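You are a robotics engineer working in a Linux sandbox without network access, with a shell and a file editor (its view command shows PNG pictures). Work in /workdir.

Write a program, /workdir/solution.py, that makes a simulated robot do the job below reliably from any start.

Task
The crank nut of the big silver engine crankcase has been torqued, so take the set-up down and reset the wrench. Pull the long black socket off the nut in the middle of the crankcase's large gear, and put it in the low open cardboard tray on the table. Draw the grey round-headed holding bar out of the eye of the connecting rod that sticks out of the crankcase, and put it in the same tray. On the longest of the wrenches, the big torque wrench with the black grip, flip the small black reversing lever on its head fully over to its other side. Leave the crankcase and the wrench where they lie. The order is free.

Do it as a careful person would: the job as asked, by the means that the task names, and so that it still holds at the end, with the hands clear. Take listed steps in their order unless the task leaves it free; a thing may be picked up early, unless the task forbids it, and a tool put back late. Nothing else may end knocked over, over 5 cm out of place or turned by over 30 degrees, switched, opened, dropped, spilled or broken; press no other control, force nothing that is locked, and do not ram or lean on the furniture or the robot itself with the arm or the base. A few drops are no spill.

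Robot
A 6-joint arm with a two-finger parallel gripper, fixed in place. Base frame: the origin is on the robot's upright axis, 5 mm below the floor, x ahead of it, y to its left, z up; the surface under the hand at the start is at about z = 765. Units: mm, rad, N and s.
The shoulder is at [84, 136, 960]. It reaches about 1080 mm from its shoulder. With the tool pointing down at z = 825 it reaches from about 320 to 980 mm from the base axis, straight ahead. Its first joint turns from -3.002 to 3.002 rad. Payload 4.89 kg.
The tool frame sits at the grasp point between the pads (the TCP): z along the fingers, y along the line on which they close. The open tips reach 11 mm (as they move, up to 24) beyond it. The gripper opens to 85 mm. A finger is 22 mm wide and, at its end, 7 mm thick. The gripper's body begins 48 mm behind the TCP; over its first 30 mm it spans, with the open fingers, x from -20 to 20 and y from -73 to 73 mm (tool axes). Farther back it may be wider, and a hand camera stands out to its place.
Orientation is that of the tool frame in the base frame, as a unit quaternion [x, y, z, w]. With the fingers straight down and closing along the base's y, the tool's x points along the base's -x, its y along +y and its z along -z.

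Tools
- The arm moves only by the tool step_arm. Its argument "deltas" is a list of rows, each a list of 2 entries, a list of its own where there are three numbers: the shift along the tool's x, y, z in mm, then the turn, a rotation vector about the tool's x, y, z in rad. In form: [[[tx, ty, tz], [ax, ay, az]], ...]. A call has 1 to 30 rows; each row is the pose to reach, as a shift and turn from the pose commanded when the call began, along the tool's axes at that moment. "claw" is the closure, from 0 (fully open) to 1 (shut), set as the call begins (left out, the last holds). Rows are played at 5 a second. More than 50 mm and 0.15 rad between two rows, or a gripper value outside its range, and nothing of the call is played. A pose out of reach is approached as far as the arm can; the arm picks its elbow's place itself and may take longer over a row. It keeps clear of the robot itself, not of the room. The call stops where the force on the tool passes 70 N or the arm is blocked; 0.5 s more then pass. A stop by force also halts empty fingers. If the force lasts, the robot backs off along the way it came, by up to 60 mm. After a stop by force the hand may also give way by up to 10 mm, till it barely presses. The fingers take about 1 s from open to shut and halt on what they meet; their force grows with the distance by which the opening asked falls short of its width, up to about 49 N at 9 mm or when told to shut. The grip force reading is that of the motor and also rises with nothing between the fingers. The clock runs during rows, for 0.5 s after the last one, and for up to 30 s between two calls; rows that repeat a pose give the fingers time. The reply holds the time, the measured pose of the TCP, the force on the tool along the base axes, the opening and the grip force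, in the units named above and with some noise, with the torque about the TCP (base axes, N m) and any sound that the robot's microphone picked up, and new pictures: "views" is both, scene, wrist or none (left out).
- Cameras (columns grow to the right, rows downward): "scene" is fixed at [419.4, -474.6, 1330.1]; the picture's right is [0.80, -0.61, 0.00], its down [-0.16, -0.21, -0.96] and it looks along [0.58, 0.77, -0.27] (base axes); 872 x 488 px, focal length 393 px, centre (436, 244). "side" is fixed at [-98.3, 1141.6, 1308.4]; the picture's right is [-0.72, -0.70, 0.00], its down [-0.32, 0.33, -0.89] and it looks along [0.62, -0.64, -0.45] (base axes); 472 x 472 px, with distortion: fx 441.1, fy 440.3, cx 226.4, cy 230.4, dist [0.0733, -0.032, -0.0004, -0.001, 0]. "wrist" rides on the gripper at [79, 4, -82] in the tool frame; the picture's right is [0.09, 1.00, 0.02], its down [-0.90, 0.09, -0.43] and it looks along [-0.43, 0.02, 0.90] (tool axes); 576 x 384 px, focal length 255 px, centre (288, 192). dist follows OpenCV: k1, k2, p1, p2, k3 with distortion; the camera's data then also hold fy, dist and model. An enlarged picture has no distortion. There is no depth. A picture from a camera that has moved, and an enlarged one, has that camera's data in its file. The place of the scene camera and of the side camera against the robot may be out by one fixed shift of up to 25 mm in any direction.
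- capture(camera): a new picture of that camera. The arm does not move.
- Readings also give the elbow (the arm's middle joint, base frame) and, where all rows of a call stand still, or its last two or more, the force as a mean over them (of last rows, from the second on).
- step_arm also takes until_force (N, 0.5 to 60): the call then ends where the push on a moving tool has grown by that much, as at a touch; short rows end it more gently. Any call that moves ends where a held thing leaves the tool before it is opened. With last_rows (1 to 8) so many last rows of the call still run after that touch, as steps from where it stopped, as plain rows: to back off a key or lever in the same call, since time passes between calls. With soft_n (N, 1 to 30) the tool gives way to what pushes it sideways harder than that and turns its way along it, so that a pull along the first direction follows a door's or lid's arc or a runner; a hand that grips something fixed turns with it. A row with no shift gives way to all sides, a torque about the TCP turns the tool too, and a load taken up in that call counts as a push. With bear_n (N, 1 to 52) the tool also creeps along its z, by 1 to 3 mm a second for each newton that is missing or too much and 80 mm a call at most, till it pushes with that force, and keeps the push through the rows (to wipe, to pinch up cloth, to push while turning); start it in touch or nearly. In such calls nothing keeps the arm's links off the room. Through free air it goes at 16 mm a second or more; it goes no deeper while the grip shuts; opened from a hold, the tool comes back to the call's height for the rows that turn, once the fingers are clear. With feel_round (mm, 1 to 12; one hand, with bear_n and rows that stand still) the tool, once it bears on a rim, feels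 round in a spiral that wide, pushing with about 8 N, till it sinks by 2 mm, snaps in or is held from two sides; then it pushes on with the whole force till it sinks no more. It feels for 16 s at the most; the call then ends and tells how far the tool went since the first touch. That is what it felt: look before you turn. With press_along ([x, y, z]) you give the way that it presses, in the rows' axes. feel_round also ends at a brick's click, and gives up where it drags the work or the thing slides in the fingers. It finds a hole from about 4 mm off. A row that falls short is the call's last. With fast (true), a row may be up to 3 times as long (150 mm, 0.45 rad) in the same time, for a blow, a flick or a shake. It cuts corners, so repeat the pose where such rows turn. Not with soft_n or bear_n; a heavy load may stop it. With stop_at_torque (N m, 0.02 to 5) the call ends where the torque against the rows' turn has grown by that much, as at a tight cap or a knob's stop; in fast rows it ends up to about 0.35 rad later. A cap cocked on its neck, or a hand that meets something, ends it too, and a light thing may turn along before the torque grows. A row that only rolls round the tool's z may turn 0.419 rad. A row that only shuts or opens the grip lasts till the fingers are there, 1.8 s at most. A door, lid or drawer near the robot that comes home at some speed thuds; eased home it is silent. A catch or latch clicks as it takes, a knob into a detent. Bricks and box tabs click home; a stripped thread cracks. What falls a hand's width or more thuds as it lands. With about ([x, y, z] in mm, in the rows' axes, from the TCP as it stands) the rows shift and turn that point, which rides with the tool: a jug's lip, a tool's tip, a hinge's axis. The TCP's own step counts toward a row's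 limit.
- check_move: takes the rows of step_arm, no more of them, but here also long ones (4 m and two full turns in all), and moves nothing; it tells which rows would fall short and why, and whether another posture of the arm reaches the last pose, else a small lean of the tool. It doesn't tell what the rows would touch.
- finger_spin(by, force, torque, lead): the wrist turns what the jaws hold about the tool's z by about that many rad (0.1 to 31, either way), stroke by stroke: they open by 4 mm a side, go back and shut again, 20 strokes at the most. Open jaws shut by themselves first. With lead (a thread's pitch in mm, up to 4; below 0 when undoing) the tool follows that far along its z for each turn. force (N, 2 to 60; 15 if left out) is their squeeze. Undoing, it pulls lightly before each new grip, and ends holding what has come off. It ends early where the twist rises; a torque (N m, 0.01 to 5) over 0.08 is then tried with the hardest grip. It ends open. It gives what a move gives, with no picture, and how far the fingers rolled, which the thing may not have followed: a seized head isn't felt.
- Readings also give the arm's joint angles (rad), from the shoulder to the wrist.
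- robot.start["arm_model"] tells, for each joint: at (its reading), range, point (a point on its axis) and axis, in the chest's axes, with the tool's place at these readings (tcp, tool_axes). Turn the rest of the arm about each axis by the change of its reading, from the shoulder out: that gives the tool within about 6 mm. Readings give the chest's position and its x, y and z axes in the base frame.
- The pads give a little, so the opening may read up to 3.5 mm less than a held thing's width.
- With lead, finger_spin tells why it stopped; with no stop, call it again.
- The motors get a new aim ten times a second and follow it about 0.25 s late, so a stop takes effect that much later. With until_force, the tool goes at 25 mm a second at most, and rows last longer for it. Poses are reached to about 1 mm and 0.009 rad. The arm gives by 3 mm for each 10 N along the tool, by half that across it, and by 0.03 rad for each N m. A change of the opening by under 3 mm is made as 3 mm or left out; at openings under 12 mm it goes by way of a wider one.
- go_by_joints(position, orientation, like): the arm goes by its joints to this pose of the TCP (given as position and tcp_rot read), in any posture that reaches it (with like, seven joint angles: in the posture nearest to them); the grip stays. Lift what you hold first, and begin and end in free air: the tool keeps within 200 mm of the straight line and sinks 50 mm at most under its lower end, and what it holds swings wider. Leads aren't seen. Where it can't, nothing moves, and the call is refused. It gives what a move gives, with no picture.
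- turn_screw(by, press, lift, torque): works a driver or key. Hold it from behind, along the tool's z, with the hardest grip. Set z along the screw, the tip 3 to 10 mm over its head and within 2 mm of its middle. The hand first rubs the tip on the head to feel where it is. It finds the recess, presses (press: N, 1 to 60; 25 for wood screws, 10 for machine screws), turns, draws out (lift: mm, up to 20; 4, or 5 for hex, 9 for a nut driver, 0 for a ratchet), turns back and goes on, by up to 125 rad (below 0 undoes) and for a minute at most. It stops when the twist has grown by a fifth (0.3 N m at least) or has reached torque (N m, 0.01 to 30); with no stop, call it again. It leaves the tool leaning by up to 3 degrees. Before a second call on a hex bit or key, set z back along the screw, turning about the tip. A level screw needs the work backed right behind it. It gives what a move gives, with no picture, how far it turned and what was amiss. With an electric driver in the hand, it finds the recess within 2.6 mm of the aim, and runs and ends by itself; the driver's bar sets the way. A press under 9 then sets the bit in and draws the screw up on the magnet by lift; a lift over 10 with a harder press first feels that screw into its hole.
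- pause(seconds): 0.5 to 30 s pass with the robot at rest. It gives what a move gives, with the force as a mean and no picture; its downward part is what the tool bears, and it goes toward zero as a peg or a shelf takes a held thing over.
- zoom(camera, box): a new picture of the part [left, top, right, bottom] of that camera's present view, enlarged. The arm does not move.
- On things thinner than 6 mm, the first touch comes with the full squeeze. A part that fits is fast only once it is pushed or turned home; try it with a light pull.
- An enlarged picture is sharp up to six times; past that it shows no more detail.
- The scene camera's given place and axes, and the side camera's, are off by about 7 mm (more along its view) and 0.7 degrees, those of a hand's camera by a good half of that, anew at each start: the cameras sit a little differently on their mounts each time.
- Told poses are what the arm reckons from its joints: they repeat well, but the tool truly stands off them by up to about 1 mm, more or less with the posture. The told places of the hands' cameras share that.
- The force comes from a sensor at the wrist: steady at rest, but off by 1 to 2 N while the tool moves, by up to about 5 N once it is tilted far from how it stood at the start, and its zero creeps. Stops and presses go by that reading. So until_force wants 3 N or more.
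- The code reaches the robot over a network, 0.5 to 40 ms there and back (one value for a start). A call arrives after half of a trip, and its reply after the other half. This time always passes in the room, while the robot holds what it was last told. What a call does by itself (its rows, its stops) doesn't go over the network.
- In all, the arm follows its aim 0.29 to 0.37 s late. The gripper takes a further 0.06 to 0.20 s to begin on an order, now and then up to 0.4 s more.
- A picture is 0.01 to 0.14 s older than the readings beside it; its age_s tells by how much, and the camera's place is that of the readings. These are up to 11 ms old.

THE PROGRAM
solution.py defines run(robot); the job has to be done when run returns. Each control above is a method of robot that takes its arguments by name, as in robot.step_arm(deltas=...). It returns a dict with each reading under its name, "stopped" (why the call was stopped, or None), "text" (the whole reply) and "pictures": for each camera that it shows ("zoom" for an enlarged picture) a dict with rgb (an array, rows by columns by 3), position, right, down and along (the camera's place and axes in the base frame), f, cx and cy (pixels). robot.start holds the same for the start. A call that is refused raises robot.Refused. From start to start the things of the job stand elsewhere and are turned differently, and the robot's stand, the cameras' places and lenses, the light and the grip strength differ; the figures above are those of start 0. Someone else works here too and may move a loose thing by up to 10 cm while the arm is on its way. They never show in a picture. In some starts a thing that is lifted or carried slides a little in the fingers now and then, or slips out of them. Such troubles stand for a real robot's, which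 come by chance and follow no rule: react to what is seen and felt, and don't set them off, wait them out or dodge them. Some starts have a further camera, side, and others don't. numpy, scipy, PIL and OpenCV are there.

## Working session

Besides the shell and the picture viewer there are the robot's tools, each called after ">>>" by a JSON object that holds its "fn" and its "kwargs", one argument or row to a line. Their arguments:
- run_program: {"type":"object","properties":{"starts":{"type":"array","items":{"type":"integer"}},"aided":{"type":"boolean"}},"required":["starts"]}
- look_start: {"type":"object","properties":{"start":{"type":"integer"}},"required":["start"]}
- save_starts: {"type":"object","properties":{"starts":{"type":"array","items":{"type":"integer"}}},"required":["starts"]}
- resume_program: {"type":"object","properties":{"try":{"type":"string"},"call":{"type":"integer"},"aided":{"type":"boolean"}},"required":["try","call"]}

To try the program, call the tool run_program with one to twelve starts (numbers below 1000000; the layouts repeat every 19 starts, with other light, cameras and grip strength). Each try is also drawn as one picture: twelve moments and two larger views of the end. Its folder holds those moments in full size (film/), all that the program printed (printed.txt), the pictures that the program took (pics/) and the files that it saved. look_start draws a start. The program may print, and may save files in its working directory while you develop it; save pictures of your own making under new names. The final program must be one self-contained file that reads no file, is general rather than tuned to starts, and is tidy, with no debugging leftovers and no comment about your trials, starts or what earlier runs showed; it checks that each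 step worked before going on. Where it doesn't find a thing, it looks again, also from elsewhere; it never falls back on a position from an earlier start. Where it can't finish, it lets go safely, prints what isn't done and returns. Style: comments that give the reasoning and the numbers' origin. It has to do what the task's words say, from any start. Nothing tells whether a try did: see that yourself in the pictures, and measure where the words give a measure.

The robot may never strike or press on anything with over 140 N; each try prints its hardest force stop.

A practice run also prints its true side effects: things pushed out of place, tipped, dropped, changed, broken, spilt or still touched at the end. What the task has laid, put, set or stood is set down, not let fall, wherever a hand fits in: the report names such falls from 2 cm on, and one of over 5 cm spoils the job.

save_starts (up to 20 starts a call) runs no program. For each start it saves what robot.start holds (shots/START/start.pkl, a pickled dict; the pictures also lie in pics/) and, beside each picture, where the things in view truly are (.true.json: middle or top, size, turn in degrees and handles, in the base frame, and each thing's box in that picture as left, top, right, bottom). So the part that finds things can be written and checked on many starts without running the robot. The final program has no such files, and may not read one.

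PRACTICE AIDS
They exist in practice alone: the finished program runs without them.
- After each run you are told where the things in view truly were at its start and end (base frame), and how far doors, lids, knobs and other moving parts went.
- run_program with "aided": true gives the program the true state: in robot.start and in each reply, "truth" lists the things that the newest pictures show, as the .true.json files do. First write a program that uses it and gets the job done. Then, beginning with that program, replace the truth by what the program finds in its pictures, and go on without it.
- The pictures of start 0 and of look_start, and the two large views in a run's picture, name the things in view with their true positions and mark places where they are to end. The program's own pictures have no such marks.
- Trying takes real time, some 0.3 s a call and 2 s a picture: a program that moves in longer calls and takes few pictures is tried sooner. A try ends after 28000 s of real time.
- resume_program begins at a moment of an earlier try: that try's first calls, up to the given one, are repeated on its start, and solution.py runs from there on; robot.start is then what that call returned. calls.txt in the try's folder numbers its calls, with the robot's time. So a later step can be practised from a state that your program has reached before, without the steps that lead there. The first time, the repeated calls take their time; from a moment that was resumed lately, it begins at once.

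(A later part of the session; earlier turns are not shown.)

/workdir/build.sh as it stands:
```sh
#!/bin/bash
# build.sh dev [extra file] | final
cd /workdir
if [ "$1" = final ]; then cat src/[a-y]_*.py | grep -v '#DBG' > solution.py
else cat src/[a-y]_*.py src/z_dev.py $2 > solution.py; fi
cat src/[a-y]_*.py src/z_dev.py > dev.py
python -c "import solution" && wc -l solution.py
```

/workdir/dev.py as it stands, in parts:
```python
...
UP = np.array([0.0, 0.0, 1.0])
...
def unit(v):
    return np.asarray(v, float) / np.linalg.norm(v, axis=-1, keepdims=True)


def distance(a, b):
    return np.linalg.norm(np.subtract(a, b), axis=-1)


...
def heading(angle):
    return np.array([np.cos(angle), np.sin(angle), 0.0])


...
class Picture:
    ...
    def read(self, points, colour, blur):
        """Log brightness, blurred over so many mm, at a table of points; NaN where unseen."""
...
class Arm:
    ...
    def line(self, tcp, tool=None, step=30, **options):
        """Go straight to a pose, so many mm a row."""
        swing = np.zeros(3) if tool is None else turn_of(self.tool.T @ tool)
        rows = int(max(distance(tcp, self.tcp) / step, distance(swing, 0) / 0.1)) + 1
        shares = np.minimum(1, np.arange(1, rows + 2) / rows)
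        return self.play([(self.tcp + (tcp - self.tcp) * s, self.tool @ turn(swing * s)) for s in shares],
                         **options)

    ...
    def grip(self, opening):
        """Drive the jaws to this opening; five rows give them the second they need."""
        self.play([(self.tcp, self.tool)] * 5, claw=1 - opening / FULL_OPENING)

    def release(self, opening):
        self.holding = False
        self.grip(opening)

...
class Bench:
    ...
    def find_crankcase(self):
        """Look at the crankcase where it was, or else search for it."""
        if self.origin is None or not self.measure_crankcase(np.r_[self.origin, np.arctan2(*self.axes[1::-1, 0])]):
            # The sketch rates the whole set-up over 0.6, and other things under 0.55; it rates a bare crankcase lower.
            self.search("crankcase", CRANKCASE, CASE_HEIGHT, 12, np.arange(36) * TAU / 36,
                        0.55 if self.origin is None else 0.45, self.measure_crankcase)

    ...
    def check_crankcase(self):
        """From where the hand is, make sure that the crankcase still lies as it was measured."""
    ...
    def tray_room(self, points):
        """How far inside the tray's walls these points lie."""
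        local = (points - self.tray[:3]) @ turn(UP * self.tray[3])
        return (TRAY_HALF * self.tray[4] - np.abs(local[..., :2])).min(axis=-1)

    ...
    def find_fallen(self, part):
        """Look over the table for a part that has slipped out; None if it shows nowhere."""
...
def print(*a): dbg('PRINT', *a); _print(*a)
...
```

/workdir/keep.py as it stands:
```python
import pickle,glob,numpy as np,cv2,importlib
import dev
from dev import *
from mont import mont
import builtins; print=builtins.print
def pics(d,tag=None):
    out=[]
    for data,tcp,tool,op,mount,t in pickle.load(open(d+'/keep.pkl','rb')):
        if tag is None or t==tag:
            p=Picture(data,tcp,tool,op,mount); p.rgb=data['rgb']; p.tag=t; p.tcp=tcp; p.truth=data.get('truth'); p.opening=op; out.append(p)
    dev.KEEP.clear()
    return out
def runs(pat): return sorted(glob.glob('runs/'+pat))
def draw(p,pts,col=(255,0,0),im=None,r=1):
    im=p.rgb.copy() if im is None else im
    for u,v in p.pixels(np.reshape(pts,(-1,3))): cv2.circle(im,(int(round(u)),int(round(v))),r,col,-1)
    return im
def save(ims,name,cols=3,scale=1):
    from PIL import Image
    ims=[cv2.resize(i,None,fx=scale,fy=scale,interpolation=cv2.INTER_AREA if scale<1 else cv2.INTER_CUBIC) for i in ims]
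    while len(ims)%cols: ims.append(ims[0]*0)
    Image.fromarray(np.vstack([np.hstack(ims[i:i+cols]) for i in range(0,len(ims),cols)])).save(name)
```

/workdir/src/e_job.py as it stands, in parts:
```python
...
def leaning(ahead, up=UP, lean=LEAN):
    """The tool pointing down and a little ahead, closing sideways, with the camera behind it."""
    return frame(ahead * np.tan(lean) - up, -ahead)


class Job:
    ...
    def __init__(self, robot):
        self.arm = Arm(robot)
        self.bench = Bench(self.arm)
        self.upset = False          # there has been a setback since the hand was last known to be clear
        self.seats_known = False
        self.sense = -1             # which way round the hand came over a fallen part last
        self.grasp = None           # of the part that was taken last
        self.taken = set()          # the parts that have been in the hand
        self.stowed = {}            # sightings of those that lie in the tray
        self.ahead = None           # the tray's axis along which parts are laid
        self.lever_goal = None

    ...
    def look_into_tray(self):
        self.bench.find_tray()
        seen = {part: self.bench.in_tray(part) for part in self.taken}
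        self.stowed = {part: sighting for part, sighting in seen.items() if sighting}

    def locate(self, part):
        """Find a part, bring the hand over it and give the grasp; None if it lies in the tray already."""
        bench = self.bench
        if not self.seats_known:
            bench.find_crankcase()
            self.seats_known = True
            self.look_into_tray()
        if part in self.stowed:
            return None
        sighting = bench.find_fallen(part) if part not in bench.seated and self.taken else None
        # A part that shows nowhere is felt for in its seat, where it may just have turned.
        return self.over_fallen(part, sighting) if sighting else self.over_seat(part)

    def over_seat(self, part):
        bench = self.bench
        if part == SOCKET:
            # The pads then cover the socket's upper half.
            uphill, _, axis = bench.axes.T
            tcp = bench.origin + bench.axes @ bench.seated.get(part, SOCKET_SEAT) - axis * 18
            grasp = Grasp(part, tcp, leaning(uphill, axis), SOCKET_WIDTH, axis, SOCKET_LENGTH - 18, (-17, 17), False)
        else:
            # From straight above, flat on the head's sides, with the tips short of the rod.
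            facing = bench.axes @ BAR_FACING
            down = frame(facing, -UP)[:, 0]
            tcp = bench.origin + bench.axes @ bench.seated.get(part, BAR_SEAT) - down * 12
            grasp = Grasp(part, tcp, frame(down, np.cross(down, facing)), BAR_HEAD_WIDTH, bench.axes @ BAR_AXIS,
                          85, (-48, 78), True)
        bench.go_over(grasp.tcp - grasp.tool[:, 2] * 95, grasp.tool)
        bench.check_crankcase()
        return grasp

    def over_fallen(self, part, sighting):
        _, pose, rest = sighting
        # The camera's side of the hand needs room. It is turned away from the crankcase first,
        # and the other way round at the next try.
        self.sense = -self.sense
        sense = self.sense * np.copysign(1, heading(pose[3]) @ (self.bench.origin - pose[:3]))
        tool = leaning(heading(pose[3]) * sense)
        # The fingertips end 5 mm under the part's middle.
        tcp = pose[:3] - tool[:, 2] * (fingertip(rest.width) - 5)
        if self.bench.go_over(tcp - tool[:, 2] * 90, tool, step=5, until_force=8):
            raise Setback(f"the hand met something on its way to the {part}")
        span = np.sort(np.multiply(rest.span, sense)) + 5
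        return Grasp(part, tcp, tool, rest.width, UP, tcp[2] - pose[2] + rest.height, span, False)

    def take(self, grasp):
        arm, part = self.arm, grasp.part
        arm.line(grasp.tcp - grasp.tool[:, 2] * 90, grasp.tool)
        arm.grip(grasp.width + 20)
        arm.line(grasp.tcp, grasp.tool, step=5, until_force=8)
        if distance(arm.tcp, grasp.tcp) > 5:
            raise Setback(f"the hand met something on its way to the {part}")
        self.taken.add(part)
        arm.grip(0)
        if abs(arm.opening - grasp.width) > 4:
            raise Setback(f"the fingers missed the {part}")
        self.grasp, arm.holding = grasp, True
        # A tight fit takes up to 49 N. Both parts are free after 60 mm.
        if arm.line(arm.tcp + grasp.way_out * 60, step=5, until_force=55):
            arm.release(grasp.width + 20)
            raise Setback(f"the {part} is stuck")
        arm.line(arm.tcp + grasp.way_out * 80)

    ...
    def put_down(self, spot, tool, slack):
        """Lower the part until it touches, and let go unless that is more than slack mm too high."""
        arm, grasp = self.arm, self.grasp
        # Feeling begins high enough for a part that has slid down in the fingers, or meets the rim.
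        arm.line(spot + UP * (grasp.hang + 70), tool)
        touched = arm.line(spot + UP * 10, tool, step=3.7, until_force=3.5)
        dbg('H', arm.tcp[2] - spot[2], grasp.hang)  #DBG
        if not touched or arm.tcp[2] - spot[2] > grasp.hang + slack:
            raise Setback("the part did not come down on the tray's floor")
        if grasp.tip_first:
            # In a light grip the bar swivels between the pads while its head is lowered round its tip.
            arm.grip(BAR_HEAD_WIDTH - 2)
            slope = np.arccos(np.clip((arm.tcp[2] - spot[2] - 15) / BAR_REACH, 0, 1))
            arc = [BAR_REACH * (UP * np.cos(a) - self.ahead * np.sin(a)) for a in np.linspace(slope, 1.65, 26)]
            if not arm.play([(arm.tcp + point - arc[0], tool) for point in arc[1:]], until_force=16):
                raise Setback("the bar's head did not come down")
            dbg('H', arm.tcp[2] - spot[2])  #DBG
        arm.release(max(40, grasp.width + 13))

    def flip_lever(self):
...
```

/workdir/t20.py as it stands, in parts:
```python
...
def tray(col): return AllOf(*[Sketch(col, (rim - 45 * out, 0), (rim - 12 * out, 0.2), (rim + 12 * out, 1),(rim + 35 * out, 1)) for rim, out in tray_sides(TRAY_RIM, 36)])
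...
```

>>> {"fn": "run_program", "kwargs": {
  "starts": [112,114,115,117,124,125],
  "aided": true
}}

```text
start 112: the program ran to its end; ended at 451 s after 181 calls; force stops 0; side effects: holding bar was dropped, not set down; crank holding bar was let fall 14 cm into its place; picture: runs/013_start112/film.png
truly, at the start (base frame, mm): deep socket middle [809.0, 109.0, 954.0], turned -113.0 degrees; card tray top [475.0, 551.0, 758.0], turned -62.0 degrees; crank holding bar middle [799.0, 6.0, 892.0], turned -116.0 degrees; large torque wrench reversing lever middle [796.0, 311.0, 780.0], turned to -0.0 degrees (shut 0.0, open 50.0); chain tensioner guide middle [857.0, -52.0, 868.0], turned to -0.0 degrees (shut 0.0, open 12.0); bottle cap middle [943.0, -109.0, 942.0], turned -43.0 degrees; large torque wrench setting grip middle [609.0, 0.0, 772.0], turned to 0.0 degrees (shut 0.0, open 270.0); connecting rod middle [814.0, 36.0, 871.0], turned to -12.3 degrees (shut 0.0, open 360.0); cam chain middle [788.0, 7.0, 812.0], turned to -5.5 degrees (shut -100.0, open 100.0); cam chain middle [767.0, 10.0, 802.0], turned to -3.1 degrees (shut -100.0, open 100.0); cam chain middle [812.0, 2.0, 823.0], turned to 1.4 degrees (shut -100.0, open 100.0); cam chain middle [838.0, -3.0, 836.0], turned to -1.5 degrees (shut -100.0, open 100.0); large starter gear middle [829.0, 97.0, 910.0], turned to 0.0 degrees (shut 0.0, open 360.0)
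truly, at the end (base frame, mm): deep socket middle [497.0, 515.0, 774.0], turned -62.0 degrees; card tray top [475.0, 551.0, 758.0], turned -62.0 degrees; crank holding bar middle [706.0, 100.0, 779.0], turned -74.0 degrees; large torque wrench reversing lever middle [795.0, 311.0, 780.0], turned to -0.0 degrees (shut 0.0, open 50.0); crank nut middle [823.0, 101.0, 924.0], turned -112.0 degrees; large starter gear middle [829.0, 97.0, 910.0], turned to 0.0 degrees (shut 0.0, open 360.0); small idler gear middle [890.0, 116.0, 931.0], turned to -0.0 degrees (shut 0.0, open 360.0); connecting rod middle [814.0, 36.0, 871.0], turned to -12.3 degrees (shut 0.0, open 360.0); crankshaft middle [847.0, 87.0, 870.0], turned to -0.2 degrees (shut 0.0, open 360.0); cam chain middle [788.0, 7.0, 812.0], turned to -5.6 degrees (shut -100.0, open 100.0); cam chain middle [812.0, 2.0, 823.0], turned to 1.4 degrees (shut -100.0, open 100.0); cam chain middle [767.0, 10.0, 802.0], turned to -3.1 degrees (shut -100.0, open 100.0); cam chain middle [838.0, -3.0, 836.0], turned to -1.6 degrees (shut -100.0, open 100.0); chain tensioner guide middle [857.0, -52.0, 868.0], turned to -0.0 degrees (shut 0.0, open 12.0); engine crankcase middle [907.0, 226.0, 847.0], turned -112.0 degrees; large torque wrench middle [734.0, 208.0, 768.0], turned -122.0 degrees
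truly, parts that move: large torque wrench reversing lever turns from 0 (shut) to 50 (open) degrees: -0 at the start, -0 to -0 on the way, -0 at the end; chain tensioner guide turns from 0 (shut) to 12 (open) degrees: -0 at the start, -0 to -0 on the way, -0 at the end; large torque wrench setting grip turns from 0 (shut) to 270 (open) degrees: 0 at the start, 0 to 0.4 on the way, 0.4 at the end; connecting rod turns from 0 (shut) to 360 (open) degrees: -12.3 at the start, -12.3 to -12.3 on the way, -12.3 at the end; cam chain turns from -100 (shut) to 100 (open) degrees: -5.5 at the start, -5.6 to -5.5 on the way, -5.6 at the end; cam chain turns from -100 (shut) to 100 (open) degrees: -3.1 at the start, -3.1 to -3.1 on the way, -3.1 at the end; cam chain turns from -100 (shut) to 100 (open) degrees: 1.4 at the start, 1.4 to 1.4 on the way, 1.4 at the end; cam chain turns from -100 (shut) to 100 (open) degrees: -1.5 at the start, -1.6 to -1.5 on the way, -1.6 at the end
PLAN {'socket': 0.4, 'holding bar': 50}
Setback: the part has slipped out of the fingers.
Setback: the part has slipped out of the fingers.
Setback: the hand met something on its way to the holding bar.
Setback: the hand met something on its way to the holding bar.
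Setback: the hand met something on its way to the holding bar.
Setback: the hand met something on its way to the holding bar.
Not done: the holding bar is not seen in the tray.

start 114: the program ran to its end; ended at 240 s after 101 calls; force stops 0; side effects: holding bar was dropped, not set down; crank holding bar was let fall 18 cm into its place; picture: runs/013_start114/film.png
truly, at the start (base frame, mm): deep socket middle [805.0, 269.0, 965.0], turned -105.0 degrees; card tray top [453.0, 805.0, 769.0], turned 134.0 degrees; crank holding bar middle [808.0, 165.0, 903.0], turned -109.0 degrees; large starter gear middle [826.0, 260.0, 921.0], turned to 0.0 degrees (shut 0.0, open 360.0); large torque wrench setting grip middle [620.0, 136.0, 783.0], turned to 0.0 degrees (shut 0.0, open 270.0); connecting rod middle [818.0, 197.0, 882.0], turned to -12.3 degrees (shut 0.0, open 360.0)
truly, at the end (base frame, mm): deep socket middle [482.0, 774.0, 785.0], turned 133.0 degrees; card tray top [453.0, 804.0, 769.0], turned 134.0 degrees; crank holding bar middle [416.0, 775.0, 779.0], turned 131.0 degrees; lid middle [735.0, 918.0, 980.0], turned -3.0 degrees; low cardboard tray middle [453.0, 804.0, 789.0], turned 134.0 degrees
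truly, parts that move: large starter gear turns from 0 (shut) to 360 (open) degrees: 0 at the start, 0 to 0 on the way, 0 at the end; large torque wrench setting grip turns from 0 (shut) to 270 (open) degrees: 0 at the start, 0 to 0 on the way, 0 at the end; connecting rod turns from 0 (shut) to 360 (open) degrees: -12.3 at the start, -12.3 to -12.3 on the way, -12.3 at the end; small idler gear turns from 0 (shut) to 360 (open) degrees: -0 at the start, -0 to -0 on the way, -0 at the end; crankshaft turns from 0 (shut) to 360 (open) degrees: -0.2 at the start, -0.2 to -0.2 on the way, -0.2 at the end; cam chain turns from -100 (shut) to 100 (open) degrees: -1.5 at the start, -1.5 to -1.5 on the way, -1.5 at the end; chain tensioner guide turns from 0 (shut) to 12 (open) degrees: -0 at the start, -0 to -0 on the way, -0 at the end; cam chain turns from -100 (shut) to 100 (open) degrees: 1.4 at the start, 1.4 to 1.4 on the way, 1.4 at the end
PLAN {'socket': 0.4, 'holding bar': 'tray'}
Setback: the part has slipped out of the fingers.
Setback: the part has slipped out of the fingers.
Done: socket and bar are in the tray, the lever is over.

start 115: the program ran to its end; ended at 205 s after 91 calls; force stops 0; side effects: none; picture: runs/013_start115/film.png
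truly, at the start (base frame, mm): deep socket middle [811.0, 201.0, 969.0], turned -109.0 degrees; card tray top [454.0, 396.0, 772.0], turned -69.0 degrees; crank holding bar middle [808.0, 98.0, 907.0], turned -112.0 degrees; large torque wrench reversing lever middle [784.0, 403.0, 795.0], turned to -0.0 degrees (shut 0.0, open 50.0); large starter gear middle [832.0, 191.0, 924.0], turned to 0.0 degrees (shut 0.0, open 360.0); connecting rod middle [820.0, 129.0, 885.0], turned to -12.3 degrees (shut 0.0, open 360.0); large torque wrench setting grip middle [618.0, 80.0, 787.0], turned to 0.0 degrees (shut 0.0, open 270.0); small idler gear middle [891.0, 214.0, 945.0], turned to -0.0 degrees (shut 0.0, open 360.0); crankshaft middle [850.0, 182.0, 884.0], turned to -0.2 degrees (shut 0.0, open 360.0); cam chain middle [775.0, 101.0, 816.0], turned to -3.1 degrees (shut -100.0, open 100.0); cam chain middle [796.0, 98.0, 826.0], turned to -5.5 degrees (shut -100.0, open 100.0)
truly, at the end (base frame, mm): deep socket middle [464.0, 376.0, 788.0], turned 114.0 degrees; card tray top [447.0, 413.0, 772.0], turned -66.0 degrees; crank holding bar middle [446.0, 447.0, 787.0], turned -66.0 degrees; large torque wrench reversing lever middle [784.0, 403.0, 795.0], turned to -0.0 degrees (shut 0.0, open 50.0); low cardboard tray middle [448.0, 413.0, 792.0], turned -66.0 degrees
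truly, parts that move: large torque wrench reversing lever turns from 0 (shut) to 50 (open) degrees: -0 at the start, -0 to -0 on the way, -0 at the end; large starter gear turns from 0 (shut) to 360 (open) degrees: 0 at the start, -4.5 to 0 on the way, -4.5 at the end; connecting rod turns from 0 (shut) to 360 (open) degrees: -12.3 at the start, -12.3 to -12.1 on the way, -12.2 at the end; large torque wrench setting grip turns from 0 (shut) to 270 (open) degrees: 0 at the start, 0 to 0 on the way, 0 at the end; small idler gear turns from 0 (shut) to 360 (open) degrees: -0 at the start, -0 to 16.6 on the way, 16.6 at the end; crankshaft turns from 0 (shut) to 360 (open) degrees: -0.2 at the start, -0.2 to -0.2 on the way, -0.2 at the end; cam chain turns from -100 (shut) to 100 (open) degrees: -3.1 at the start, -3.1 to -3.1 on the way, -3.1 at the end; cam chain turns from -100 (shut) to 100 (open) degrees: -5.5 at the start, -5.6 to -5.5 on the way, -5.6 at the end
PLAN {'socket': 90, 'holding bar': 25}
Setback: the part has slipped out of the fingers.
Done: socket and bar are in the tray, the lever is over.

start 117: the program ran to its end; ended at 635 s after 272 calls; force stops 0; side effects: deep socket was dropped, not set down; picture: runs/013_start117/film.png
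truly, at the start (base frame, mm): deep socket middle [812.0, 211.0, 956.0], turned -107.0 degrees; card tray top [438.0, 514.0, 760.0], turned -37.0 degrees; crank holding bar middle [812.0, 108.0, 894.0], turned -111.0 degrees; low cardboard tray middle [438.0, 514.0, 781.0], turned -37.0 degrees; large starter gear middle [833.0, 202.0, 912.0], turned to 0.0 degrees (shut 0.0, open 360.0); small torque wrench setting grip middle [688.0, 479.0, 772.0], turned to 0.0 degrees (shut 0.0, open 270.0); large torque wrench middle [730.0, 303.0, 770.0], turned -116.0 degrees; small idler gear middle [892.0, 226.0, 932.0], turned to -0.0 degrees (shut 0.0, open 360.0); connecting rod middle [824.0, 139.0, 872.0], turned to -12.3 degrees (shut 0.0, open 360.0); crankshaft middle [852.0, 193.0, 871.0], turned to -0.2 degrees (shut 0.0, open 360.0); large torque wrench setting grip middle [623.0, 84.0, 774.0], turned to 0.0 degrees (shut 0.0, open 270.0)
truly, at the end (base frame, mm): deep socket middle [197.0, -81.0, 62.0], turned 10.0 degrees; card tray top [438.0, 514.0, 760.0], turned -37.0 degrees; crank holding bar middle [419.0, 541.0, 774.0], turned -38.0 degrees; low cardboard tray middle [438.0, 514.0, 781.0], turned -37.0 degrees
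truly, parts that move: large starter gear turns from 0 (shut) to 360 (open) degrees: 0 at the start, -5.1 to 0 on the way, -5.1 at the end; small torque wrench setting grip turns from 0 (shut) to 270 (open) degrees: 0 at the start, 0 to 0 on the way, 0 at the end; small idler gear turns from 0 (shut) to 360 (open) degrees: -0 at the start, -0 to 18.8 on the way, 18.8 at the end; connecting rod turns from 0 (shut) to 360 (open) degrees: -12.3 at the start, -12.3 to -12.2 on the way, -12.3 at the end; crankshaft turns from 0 (shut) to 360 (open) degrees: -0.2 at the start, -0.2 to -0.2 on the way, -0.2 at the end; large torque wrench setting grip turns from 0 (shut) to 270 (open) degrees: 0 at the start, 0 to 0 on the way, 0 at the end; cam chain turns from -100 (shut) to 100 (open) degrees: -1.5 at the start, -1.5 to -1.5 on the way, -1.5 at the end; cam chain turns from -100 (shut) to 100 (open) degrees: 1.4 at the start, 1.4 to 1.4 on the way, 1.4 at the end
PLAN {'socket': 90, 'holding bar': 25}
Setback: the part has slipped out of the fingers.
Setback: the fingers missed the socket.
Setback: the fingers missed the socket.
Setback: the fingers missed the socket.
Setback: the fingers missed the socket.
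Not done: the socket is not seen in the tray.

start 124: the program ran to its end; ended at 352 s after 144 calls; force stops 0; side effects: none; picture: runs/013_start124/film.png
truly, at the start (base frame, mm): deep socket middle [748.0, -444.0, 953.0], turned -153.0 degrees; card tray top [745.0, 108.0, 756.0], turned -134.0 degrees; crank holding bar middle [674.0, -517.0, 891.0], turned -157.0 degrees; large torque wrench reversing lever middle [870.0, -282.0, 779.0], turned to -0.0 degrees (shut 0.0, open 50.0); large starter gear middle [756.0, -466.0, 909.0], turned to 0.0 degrees (shut 0.0, open 360.0); large torque wrench setting grip middle [526.0, -397.0, 771.0], turned to 0.0 degrees (shut 0.0, open 270.0)
truly, at the end (base frame, mm): deep socket middle [777.0, 81.0, 773.0], turned -44.0 degrees; card tray top [745.0, 108.0, 756.0], turned -134.0 degrees; crank holding bar middle [721.0, 134.0, 771.0], turned -45.0 degrees; large torque wrench reversing lever middle [870.0, -283.0, 779.0], turned to 0.0 degrees (shut 0.0, open 50.0); low cardboard tray middle [745.0, 108.0, 778.0], turned -134.0 degrees
truly, parts that move: large torque wrench reversing lever turns from 0 (shut) to 50 (open) degrees: -0 at the start, -0 to -0 on the way, 0 at the end; large starter gear turns from 0 (shut) to 360 (open) degrees: 0 at the start, 0 to 0 on the way, 0 at the end; large torque wrench setting grip turns from 0 (shut) to 270 (open) degrees: 0 at the start, 0 to 0 on the way, -0 at the end; small idler gear turns from 0 (shut) to 360 (open) degrees: -0 at the start, -0 to -0 on the way, -0 at the end; crankshaft turns from 0 (shut) to 360 (open) degrees: -0.2 at the start, -0.2 to -0.2 on the way, -0.2 at the end; connecting rod turns from 0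 (shut) to 360 (open) degrees: -12.3 at the start, -12.3 to -12.1 on the way, -12.3 at the end; cam chain turns from -100 (shut) to 100 (open) degrees: -1.5 at the start, -1.5 to -1.5 on the way, -1.5 at the end; cam chain turns from -100 (shut) to 100 (open) degrees: 1.4 at the start, 1.4 to 1.4 on the way, 1.4 at the end
PLAN {'socket': 25, 'holding bar': 25}
Setback: the part has slipped out of the fingers.
Setback: the hand met something on its way to the socket.
Setback: the hand met something on its way to the socket.
Done: socket and bar are in the tray, the lever is over.

start 125: the program ran to its end; ended at 299 s after 127 calls; force stops 0; side effects: holding bar was dropped, not set down; crank holding bar was let fall 17 cm into its place; picture: runs/013_start125/film.png
truly, at the start (base frame, mm): deep socket middle [849.0, 193.0, 961.0], turned -112.0 degrees; card tray top [633.0, 715.0, 764.0], turned 1.0 degrees; crank holding bar middle [840.0, 90.0, 899.0], turned -115.0 degrees; large torque wrench setting grip middle [650.0, 82.0, 779.0], turned to 0.0 degrees (shut 0.0, open 270.0)
truly, at the end (base frame, mm): deep socket middle [689.0, 725.0, 780.0], turned 20.0 degrees; card tray top [633.0, 715.0, 764.0], turned 1.0 degrees; crank holding bar middle [644.0, 685.0, 779.0], turned 42.0 degrees; large torque wrench reversing lever middle [833.0, 395.0, 787.0], turned to -0.0 degrees (shut 0.0, open 50.0); lube cap middle [433.0, 611.0, 851.0], turned 107.0 degrees; assembly lube bottle middle [433.0, 611.0, 806.0], turned 107.0 degrees; can lid middle [913.0, 721.0, 943.0], turned -19.0 degrees; low cardboard tray middle [633.0, 715.0, 785.0], turned 1.0 degrees; measuring jug middle [490.0, 438.0, 833.0], turned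 67.0 degrees; lid middle [528.0, 1038.0, 976.0], turned -86.0 degrees
truly, parts that move: large torque wrench setting grip turns from 0 (shut) to 270 (open) degrees: 0 at the start, 0 to 0 on the way, 0 at the end; large starter gear turns from 0 (shut) to 360 (open) degrees: 0 at the start, 0 to 3.2 on the way, 3.2 at the end; small idler gear turns from 0 (shut) to 360 (open) degrees: -0 at the start, -11.9 to -0 on the way, -11.9 at the end; crankshaft turns from 0 (shut) to 360 (open) degrees: -0.2 at the start, -0.2 to -0.2 on the way, -0.2 at the end; connecting rod turns from 0 (shut) to 360 (open) degrees: -12.3 at the start, -12.3 to -12.2 on the way, -12.3 at the end; cam chain turns from -100 (shut) to 100 (open) degrees: -1.5 at the start, -1.5 to -1.5 on the way, -1.5 at the end; cam chain turns from -100 (shut) to 100 (open) degrees: 1.4 at the start, 1.4 to 1.4 on the way, 1.4 at the end; chain tensioner guide turns from 0 (shut) to 12 (open) degrees: -0 at the start, -0 to -0 on the way, -0 at the end
PLAN {'socket': 90, 'holding bar': 'tray'}
Setback: the part has slipped out of the fingers.
Setback: the hand met something on its way to the socket.
Setback: the part has slipped out of the fingers.
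Done: socket and bar are in the tray, the lever is over.
```

```bash
cd /workdir && for s in 112 124 125; do echo "== $s"; grep -B3 'PRINT Setback: the hand met' runs/013_start$s/log.txt | cut -c1-190; done; cat > t33.py <<'E'
from t20 import *
ims=[]
for d,n in (('runs/013_start112',(1,2,-1)),('runs/013_start124',(0,1,2)),('runs/013_start125',(0,1)),('runs/013_start115',(0,))):
    P=pics(d,'fallen'); print(len(P))
    ims+=[P[i].rgb for i in n]
save(ims,'v/a.png',3,.7)
E
python t33.py; grep -c fallen runs/013_start117/log.txt; grep cpu runs/013*/log.txt
```

```text
== 112
  #95 t=231.0 n=10 {} [721.7, 71.2, 1093.8] F [-0.6, -0.6, -0.4] w 85.30 g 0.00 
  #96 t=237.6 n=30 {'until_force': 8} [721.6, 71.6, 944.3] F [0.1, 0.3, 0.8] w 85.30 g 0.00 
  #97 t=240.6 n=16 {'until_force': 8} [721.8, 71.3, 896.4] F [-1.4, -0.3, 2.4] w 85.30 g 0.10 ["stopped in row 12: the force on the tool changed by as much as was asked; the commanded pose n
PRINT Setback: the hand met something on its way to the holding bar.
--
  #121 t=306.0 n=2 {} [692.3, 119.8, 869.3] F [-0.9, 0.4, 2.7] w 85.30 g 0.90 
  #122 t=308.4 n=5 {'claw': 0.5529411764705883} [691.9, 119.5, 868.8] F [-0.3, 0.5, 0.4] w 38.30 g 0.10 
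  #123 t=310.7 n=19 {'until_force': 8} [696.5, 112.3, 837.5] F [-0.2, -0.3, 1.4] w 38.30 g 0.10 ["stopped in row 9: the force on the tool changed by as much as was asked; the commanded pose 
PRINT Setback: the hand met something on its way to the holding bar.
--
  #144 t=361.0 n=10 {} [721.1, 72.8, 1094.5] F [-0.3, -0.5, -0.1] w 85.30 g 0.00 
  #145 t=367.6 n=30 {'until_force': 8} [722.2, 72.5, 947.3] F [-0.1, -0.3, 0.3] w 85.30 g 0.10 
  #146 t=370.7 n=17 {'until_force': 8} [721.6, 72.2, 896.7] F [-0.8, -0.5, 1.6] w 85.30 g 0.00 ["stopped in row 13: the force on the tool changed by as much as was asked; the commanded pose 
PRINT Setback: the hand met something on its way to the holding bar.
--
  #170 t=436.6 n=2 {} [692.0, 117.6, 869.5] F [-0.3, -0.2, 3.8] w 85.60 g 0.90 
  #171 t=439.0 n=5 {'claw': 0.5529411764705883} [692.1, 117.3, 868.3] F [0.0, 0.1, 0.7] w 38.30 g 0.10 
  #172 t=441.3 n=19 {'until_force': 8} [697.1, 110.0, 838.2] F [-0.7, 0.8, 1.9] w 38.30 g 0.00 ["stopped in row 9: the force on the tool changed by as much as was asked; the commanded pose n
PRINT Setback: the hand met something on its way to the holding bar.
== 124
  #48 t=115.8 n=2 {} [485.7, -364.2, 872.5] F [0.6, -0.1, 0.4] w 85.20 g 0.00 
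  #49 t=117.9 n=5 {'claw': 0.3529411764705882} [485.7, -364.2, 872.7] F [0.5, -0.1, 0.3] w 55.20 g 0.10 
  #50 t=121.9 n=19 {'until_force': 8} [503.5, -358.9, 801.7] F [0.2, 1.4, 1.9] w 55.20 g 0.00 ["stopped in row 18: the force on the tool changed by as much as was asked; the commanded pose n
PRINT Setback: the hand met something on its way to the socket.
--
  #75 t=187.8 n=2 {} [538.1, -350.4, 872.8] F [-0.4, 0.2, -0.5] w 85.20 g 0.00 
  #76 t=190.0 n=5 {'claw': 0.3529411764705882} [538.1, -350.4, 872.8] F [-0.4, 0.0, -0.4] w 55.20 g 0.20 
  #77 t=193.9 n=19 {'until_force': 8} [519.4, -355.8, 800.7] F [-0.5, 0.2, 0.7] w 55.20 g 0.10 ["stopped in row 17: the force on the tool changed by as much as was asked; the commanded pose 
PRINT Setback: the hand met something on its way to the socket.
== 125
  #48 t=116.2 n=5 {} [574.8, 530.6, 1100.6] F [0.1, -0.3, 0.0] w 84.80 g 0.00 
  #49 t=122.8 n=30 {'until_force': 8} [575.5, 530.7, 952.5] F [0.3, -1.3, -0.7] w 84.80 g 0.00 
  #50 t=126.3 n=16 {'until_force': 8} [575.7, 530.7, 897.2] F [1.3, -0.7, 0.8] w 85.20 g 0.10 ["stopped in row 14: the force on the tool changed by as much as was asked; the commanded pose n
PRINT Setback: the hand met something on its way to the socket.
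5
3
2
1
0
runs/013_start112/log.txt:cpu 37.07
runs/013_start114/log.txt:cpu 14.96
runs/013_start115/log.txt:cpu 12.08
runs/013_start117/log.txt:cpu 73.95
runs/013_start124/log.txt:cpu 19.41
runs/013_start125/log.txt:cpu 17.11
```

View /workdir/v/a.png

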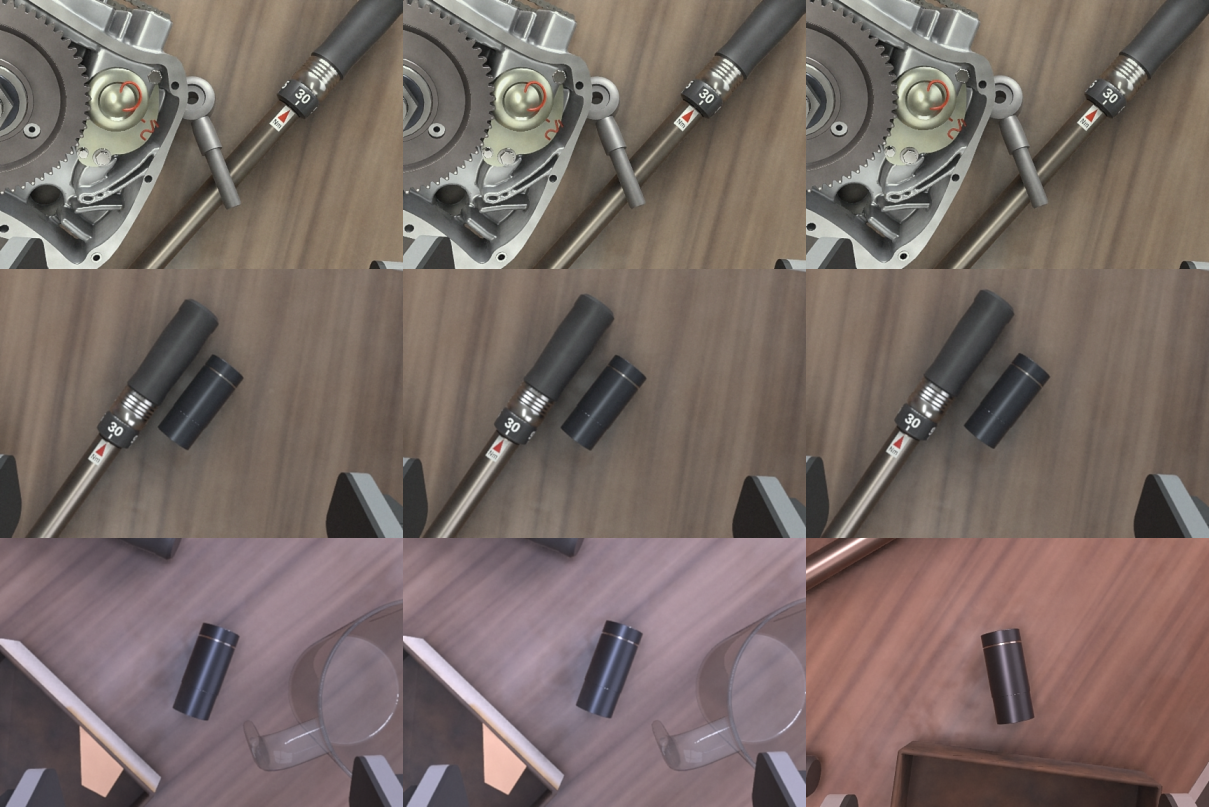

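```bash
cd /workdir && python - <<'E'
e=open('src/e_job.py').read()
i=e.index('    def locate'); j=e.index('    def over_seat')
e=e[:i]+'''    def locate(self, part):
        """Find a part, bring the open hand over it and give the grasp; None if it can stay where it is."""
        bench = self.bench
        if not self.seats_known:
            bench.find_crankcase()
            self.seats_known = True
            self.look_into_tray()
        sighting = self.stowed.get(part)
        # A part that has only fallen into the tray may lie on the other one or in its way. It is laid
        # properly, unless it is so near a wall that a finger could catch the tray.
        if sighting and (part in self.laid or bench.tray_room(sighting.pose[:3]) < sighting.rest.width / 2 + 18):
            return None
        if not sighting and part not in bench.seated and self.taken:
            sighting = bench.find_fallen(part)
        # A part that shows nowhere is felt for in its seat, where it may just have turned.
        return self.over_fallen(part, sighting) if sighting else self.over_seat(part)

'''+e[j:]
e=e.replace('''        bench.check_crankcase()
        return grasp
''','''        bench.check_crankcase()
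        self.arm.grip(grasp.width + 20)
        return grasp
''')
i=e.index('    def over_fallen'); j=e.index('        # The fingertips end 5 mm under')
e=e[:i]+'''    def over_fallen(self, part, sighting):
        _, pose, rest = sighting
        axis, away = heading(pose[3]), (pose[:3] - self.bench.origin) * [1, 1, 0]
        # The camera's side of the hand needs room. It is turned away from the crankcase first, and
        # the other way round at the next try. Close by the crankcase the hand also leans aside.
        self.sense = -self.sense
        sense = self.sense * np.copysign(1, -axis @ away)
        aside = np.cross(axis, np.cross(unit(away), axis)) * (0.35 if distance(away, 0) < 180 else 0)
        tool = leaning(axis * sense, unit(UP + aside))
        self.arm.grip(rest.width + 13)
'''+e[j:]
e=e.replace('''        arm.line(grasp.tcp - grasp.tool[:, 2] * 90, grasp.tool)
        arm.grip(grasp.width + 20)
        arm.line(grasp.tcp, grasp.tool, step=5, until_force=8)
        if distance(arm.tcp, grasp.tcp) > 5:''','''        arm.line(grasp.tcp, grasp.tool, step=5, until_force=8)
        if distance(arm.tcp, grasp.tcp) > 6:''')
e=e.replace('''        self.grasp, arm.holding = grasp, True
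''','''        self.grasp, arm.holding = grasp, True
        self.stowed.pop(part, None)
''')
e=e.replace('''        arm.release(max(40, grasp.width + 13))
''','''        self.laid.add(grasp.part)
        arm.release(max(40, grasp.width + 13))
''')
e=e.replace('''        self.stowed = {}            # sightings of those that lie in the tray
''','''        self.laid = set()           # those that it has put down
        self.stowed = {}            # sightings of those that lie in the tray
''')
open('src/e_job.py','w').write(e)
E
./build.sh dev drop.py
```

```text
1194 solution.py
```

>>> {"fn": "run_program", "kwargs": {
  "starts": [112,114,125,126,127],
  "aided": true
}}

```text
start 112: the program ran to its end; ended at 360 s after 147 calls; force stops 0; side effects: crank holding bar was let fall 3 cm into its place; picture: runs/014_start112/film.png
truly, at the start (base frame, mm): deep socket middle [809.0, 109.0, 954.0], turned -113.0 degrees; card tray top [475.0, 551.0, 758.0], turned -62.0 degrees; crank holding bar middle [799.0, 6.0, 892.0], turned -116.0 degrees; large torque wrench reversing lever middle [796.0, 311.0, 780.0], turned to -0.0 degrees (shut 0.0, open 50.0); chain tensioner guide middle [857.0, -52.0, 868.0], turned to -0.0 degrees (shut 0.0, open 12.0); bottle cap middle [943.0, -109.0, 942.0], turned -43.0 degrees; large torque wrench setting grip middle [609.0, 0.0, 772.0], turned to 0.0 degrees (shut 0.0, open 270.0); connecting rod middle [814.0, 36.0, 871.0], turned to -12.3 degrees (shut 0.0, open 360.0); cam chain middle [788.0, 7.0, 812.0], turned to -5.5 degrees (shut -100.0, open 100.0); cam chain middle [767.0, 10.0, 802.0], turned to -3.1 degrees (shut -100.0, open 100.0); cam chain middle [812.0, 2.0, 823.0], turned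 to 1.4 degrees (shut -100.0, open 100.0); cam chain middle [838.0, -3.0, 836.0], turned to -1.5 degrees (shut -100.0, open 100.0); large starter gear middle [829.0, 97.0, 910.0], turned to 0.0 degrees (shut 0.0, open 360.0)
truly, at the end (base frame, mm): deep socket middle [499.0, 509.0, 774.0], turned -62.0 degrees; card tray top [475.0, 551.0, 758.0], turned -62.0 degrees; crank holding bar middle [455.0, 578.0, 768.0], turned -3.0 degrees; large torque wrench reversing lever middle [795.0, 311.0, 780.0], turned to -0.0 degrees (shut 0.0, open 50.0); low cardboard tray middle [475.0, 551.0, 780.0], turned -62.0 degrees; hand guard bracket middle [396.0, 316.0, 804.0], turned -46.0 degrees
truly, parts that move: large torque wrench reversing lever turns from 0 (shut) to 50 (open) degrees: -0 at the start, -0 to -0 on the way, -0 at the end; chain tensioner guide turns from 0 (shut) to 12 (open) degrees: -0 at the start, -0 to -0 on the way, -0 at the end; large torque wrench setting grip turns from 0 (shut) to 270 (open) degrees: 0 at the start, 0 to 0.4 on the way, 0.4 at the end; connecting rod turns from 0 (shut) to 360 (open) degrees: -12.3 at the start, -12.3 to -12.2 on the way, -12.2 at the end; cam chain turns from -100 (shut) to 100 (open) degrees: -5.5 at the start, -5.6 to -5.5 on the way, -5.6 at the end; cam chain turns from -100 (shut) to 100 (open) degrees: -3.1 at the start, -3.1 to -3.1 on the way, -3.1 at the end; cam chain turns from -100 (shut) to 100 (open) degrees: 1.4 at the start, 1.4 to 1.4 on the way, 1.4 at the end; cam chain turns from -100 (shut) to 100 (open) degrees: -1.5 at the start, -1.6 to -1.5 on the way, -1.6 at the end
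PLAN {'socket': 0.4, 'holding bar': 50}
Setback: the part has slipped out of the fingers.
Setback: the part has slipped out of the fingers.
Setback: the hand met something on its way to the holding bar.
Done: socket and bar are in the tray, the lever is over.

start 114: the program ran to its end; ended at 308 s after 130 calls; force stops 0; side effects: holding bar was dropped, not set down; crank holding bar was let fall 18 cm into its place; picture: runs/014_start114/film.png
truly, at the start (base frame, mm): deep socket middle [805.0, 269.0, 965.0], turned -105.0 degrees; card tray top [453.0, 805.0, 769.0], turned 134.0 degrees; crank holding bar middle [808.0, 165.0, 903.0], turned -109.0 degrees; large starter gear middle [826.0, 260.0, 921.0], turned to 0.0 degrees (shut 0.0, open 360.0); large torque wrench setting grip middle [620.0, 136.0, 783.0], turned to 0.0 degrees (shut 0.0, open 270.0); connecting rod middle [818.0, 197.0, 882.0], turned to -12.3 degrees (shut 0.0, open 360.0)
truly, at the end (base frame, mm): deep socket middle [478.0, 781.0, 785.0], turned -47.0 degrees; card tray top [453.0, 805.0, 769.0], turned 134.0 degrees; crank holding bar middle [420.0, 833.0, 779.0], turned -135.0 degrees; lid middle [735.0, 918.0, 980.0], turned -3.0 degrees; low cardboard tray middle [453.0, 805.0, 789.0], turned 134.0 degrees
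truly, parts that move: large starter gear turns from 0 (shut) to 360 (open) degrees: 0 at the start, 0 to 0 on the way, 0 at the end; large torque wrench setting grip turns from 0 (shut) to 270 (open) degrees: 0 at the start, 0 to 0 on the way, 0 at the end; connecting rod turns from 0 (shut) to 360 (open) degrees: -12.3 at the start, -12.3 to -12.3 on the way, -12.3 at the end; small idler gear turns from 0 (shut) to 360 (open) degrees: -0 at the start, -0 to -0 on the way, -0 at the end; crankshaft turns from 0 (shut) to 360 (open) degrees: -0.2 at the start, -0.2 to -0.2 on the way, -0.2 at the end; cam chain turns from -100 (shut) to 100 (open) degrees: -1.5 at the start, -1.5 to -1.5 on the way, -1.5 at the end; chain tensioner guide turns from 0 (shut) to 12 (open) degrees: -0 at the start, -0 to -0 on the way, -0 at the end; cam chain turns from -100 (shut) to 100 (open) degrees: 1.4 at the start, 1.4 to 1.4 on the way, 1.4 at the end
PLAN {'socket': 0.4, 'holding bar': 'tray'}
Setback: the part has slipped out of the fingers.
Setback: the part has slipped out of the fingers.
Done: socket and bar are in the tray, the lever is over.

start 125: the program ran to its end; ended at 414 s after 172 calls; force stops 0; side effects: deep socket was dropped, not set down; holding bar was dropped, not set down; picture: runs/014_start125/film.png
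truly, at the start (base frame, mm): deep socket middle [849.0, 193.0, 961.0], turned -112.0 degrees; card tray top [633.0, 715.0, 764.0], turned 1.0 degrees; crank holding bar middle [840.0, 90.0, 899.0], turned -115.0 degrees; large torque wrench setting grip middle [650.0, 82.0, 779.0], turned to 0.0 degrees (shut 0.0, open 270.0)
truly, at the end (base frame, mm): deep socket middle [682.0, 558.0, 776.0], turned 64.0 degrees; card tray top [634.0, 713.0, 764.0], turned 2.0 degrees; crank holding bar middle [607.0, 715.0, 774.0], turned 90.0 degrees; large torque wrench reversing lever middle [833.0, 395.0, 787.0], turned to -0.0 degrees (shut 0.0, open 50.0); lube cap middle [433.0, 611.0, 851.0], turned 107.0 degrees; assembly lube bottle middle [433.0, 611.0, 806.0], turned 107.0 degrees; low cardboard tray middle [634.0, 713.0, 785.0], turned 2.0 degrees; can lid middle [913.0, 721.0, 943.0], turned -19.0 degrees; measuring jug middle [495.0, 438.0, 833.0], turned 60.0 degrees; lid middle [528.0, 1038.0, 976.0], turned -86.0 degrees
truly, parts that move: large torque wrench setting grip turns from 0 (shut) to 270 (open) degrees: 0 at the start, 0 to 0 on the way, 0 at the end; large starter gear turns from 0 (shut) to 360 (open) degrees: 0 at the start, 0 to 2.1 on the way, 2.1 at the end; small idler gear turns from 0 (shut) to 360 (open) degrees: -0 at the start, -7.6 to -0 on the way, -7.6 at the end; crankshaft turns from 0 (shut) to 360 (open) degrees: -0.2 at the start, -0.2 to -0.2 on the way, -0.2 at the end; connecting rod turns from 0 (shut) to 360 (open) degrees: -12.3 at the start, -12.3 to -12.3 on the way, -12.3 at the end; cam chain turns from -100 (shut) to 100 (open) degrees: -1.5 at the start, -1.5 to -1.5 on the way, -1.5 at the end; cam chain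 turns from -100 (shut) to 100 (open) degrees: 1.4 at the start, 1.4 to 1.4 on the way, 1.4 at the end; chain tensioner guide turns from 0 (shut) to 12 (open) degrees: -0 at the start, -0 to -0 on the way, -0 at the end
PLAN {'socket': 90, 'holding bar': 'tray'}
Setback: the part has slipped out of the fingers.
Setback: the arm fell short of a pose.
Setback: the arm fell short of a pose.
Setback: the arm fell short of a pose.
Setback: the arm fell short of a pose.
Setback: the part has slipped out of the fingers.
Not done: the socket is not seen in the tray.

start 126: the program ran to its end; ended at 297 s after 125 calls; force stops 0; side effects: none; picture: runs/014_start126/film.png
truly, at the start (base frame, mm): deep socket middle [612.0, 603.0, 954.0], turned -67.0 degrees; card tray top [50.0, 680.0, 758.0], turned -96.0 degrees; crank holding bar middle [679.0, 525.0, 892.0], turned -70.0 degrees; large torque wrench setting grip middle [550.0, 384.0, 772.0], turned to 0.0 degrees (shut 0.0, open 270.0)
truly, at the end (base frame, mm): deep socket middle [89.0, 679.0, 774.0], turned 172.0 degrees; card tray top [45.0, 686.0, 758.0], turned -95.0 degrees; crank holding bar middle [18.0, 692.0, 768.0], turned -113.0 degrees; large torque wrench reversing lever middle [457.0, 735.0, 780.0], turned to 0.0 degrees (shut 0.0, open 50.0); low cardboard tray middle [45.0, 686.0, 779.0], turned -95.0 degrees; lube cap middle [173.0, 435.0, 844.0], turned 179.0 degrees
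truly, parts that move: large torque wrench setting grip turns from 0 (shut) to 270 (open) degrees: 0 at the start, 0 to 0.4 on the way, 0.4 at the end; large starter gear turns from 0 (shut) to 360 (open) degrees: 0 at the start, 0 to 0 on the way, 0 at the end; small idler gear turns from 0 (shut) to 360 (open) degrees: -0 at the start, -0 to -0 on the way, -0 at the end; crankshaft turns from 0 (shut) to 360 (open) degrees: -0.2 at the start, -0.2 to -0.2 on the way, -0.2 at the end; connecting rod turns from 0 (shut) to 360 (open) degrees: -12.3 at the start, -12.3 to -11 on the way, -11 at the end; cam chain turns from -100 (shut) to 100 (open) degrees: -1.5 at the start, -1.5 to -1.5 on the way, -1.5 at the end; cam chain turns from -100 (shut) to 100 (open) degrees: 1.4 at the start, 1.4 to 1.4 on the way, 1.4 at the end; chain tensioner guide turns from 0 (shut) to 12 (open) degrees: -0 at the start, -0 to -0 on the way, -0 at the end
PLAN {'socket': 50, 'holding bar': 90}
Setback: the part has slipped out of the fingers.
Setback: the part has slipped out of the fingers.
Done: socket and bar are in the tray, the lever is over.

start 127: the program ran to its end; ended at 341 s after 136 calls; force stops 0; side effects: deep socket was dropped, not set down; holding bar was dropped, not set down; deep socket was let fall 28 cm into its place; picture: runs/014_start127/film.png
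truly, at the start (base frame, mm): deep socket middle [586.0, 650.0, 963.0], turned -69.0 degrees; card tray top [116.0, 578.0, 767.0], turned 38.0 degrees; crank holding bar middle [650.0, 568.0, 901.0], turned -73.0 degrees; low cardboard tray middle [116.0, 578.0, 788.0], turned 38.0 degrees; measuring jug middle [-46.0, 875.0, 835.0], turned -67.0 degrees
truly, at the end (base frame, mm): deep socket middle [487.0, 827.0, 779.0], turned -164.0 degrees; card tray top [116.0, 578.0, 767.0], turned 38.0 degrees; crank holding bar middle [93.0, 561.0, 777.0], turned -141.0 degrees; lid middle [398.0, 413.0, 978.0], turned 157.0 degrees; low cardboard tray middle [116.0, 578.0, 788.0], turned 38.0 degrees; motor oil bottle middle [398.0, 413.0, 874.0], turned 157.0 degrees
truly, parts that move: large starter gear turns from 0 (shut) to 360 (open) degrees: 0 at the start, 0 to 0 on the way, 0 at the end; small idler gear turns from 0 (shut) to 360 (open) degrees: -0 at the start, -0 to -0 on the way, -0 at the end; crankshaft turns from 0 (shut) to 360 (open) degrees: -0.2 at the start, -0.2 to -0.2 on the way, -0.2 at the end; connecting rod turns from 0 (shut) to 360 (open) degrees: -12.3 at the start, -12.3 to -12.3 on the way, -12.3 at the end; cam chain turns from -100 (shut) to 100 (open) degrees: -1.5 at the start, -1.5 to -1.5 on the way, -1.5 at the end; cam chain turns from -100 (shut) to 100 (open) degrees: 1.4 at the start, 1.4 to 1.4 on the way, 1.4 at the end; chain tensioner guide turns from 0 (shut) to 12 (open) degrees: -0 at the start, -0 to -0 on the way, -0 at the end; cam chain turns from -100 (shut) to 100 (open) degrees: -5.5 at the start, -5.6 to -5.5 on the way, -5.6 at the end
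PLAN {'socket': 0.4, 'holding bar': 0.4}
Setback: the part has slipped out of the fingers.
Setback: the arm fell short of a pose.
Setback: the arm fell short of a pose.
Setback: the arm fell short of a pose.
Setback: the arm fell short of a pose.
Setback: the part has slipped out of the fingers.
Not done: the socket is not seen in the tray.
```

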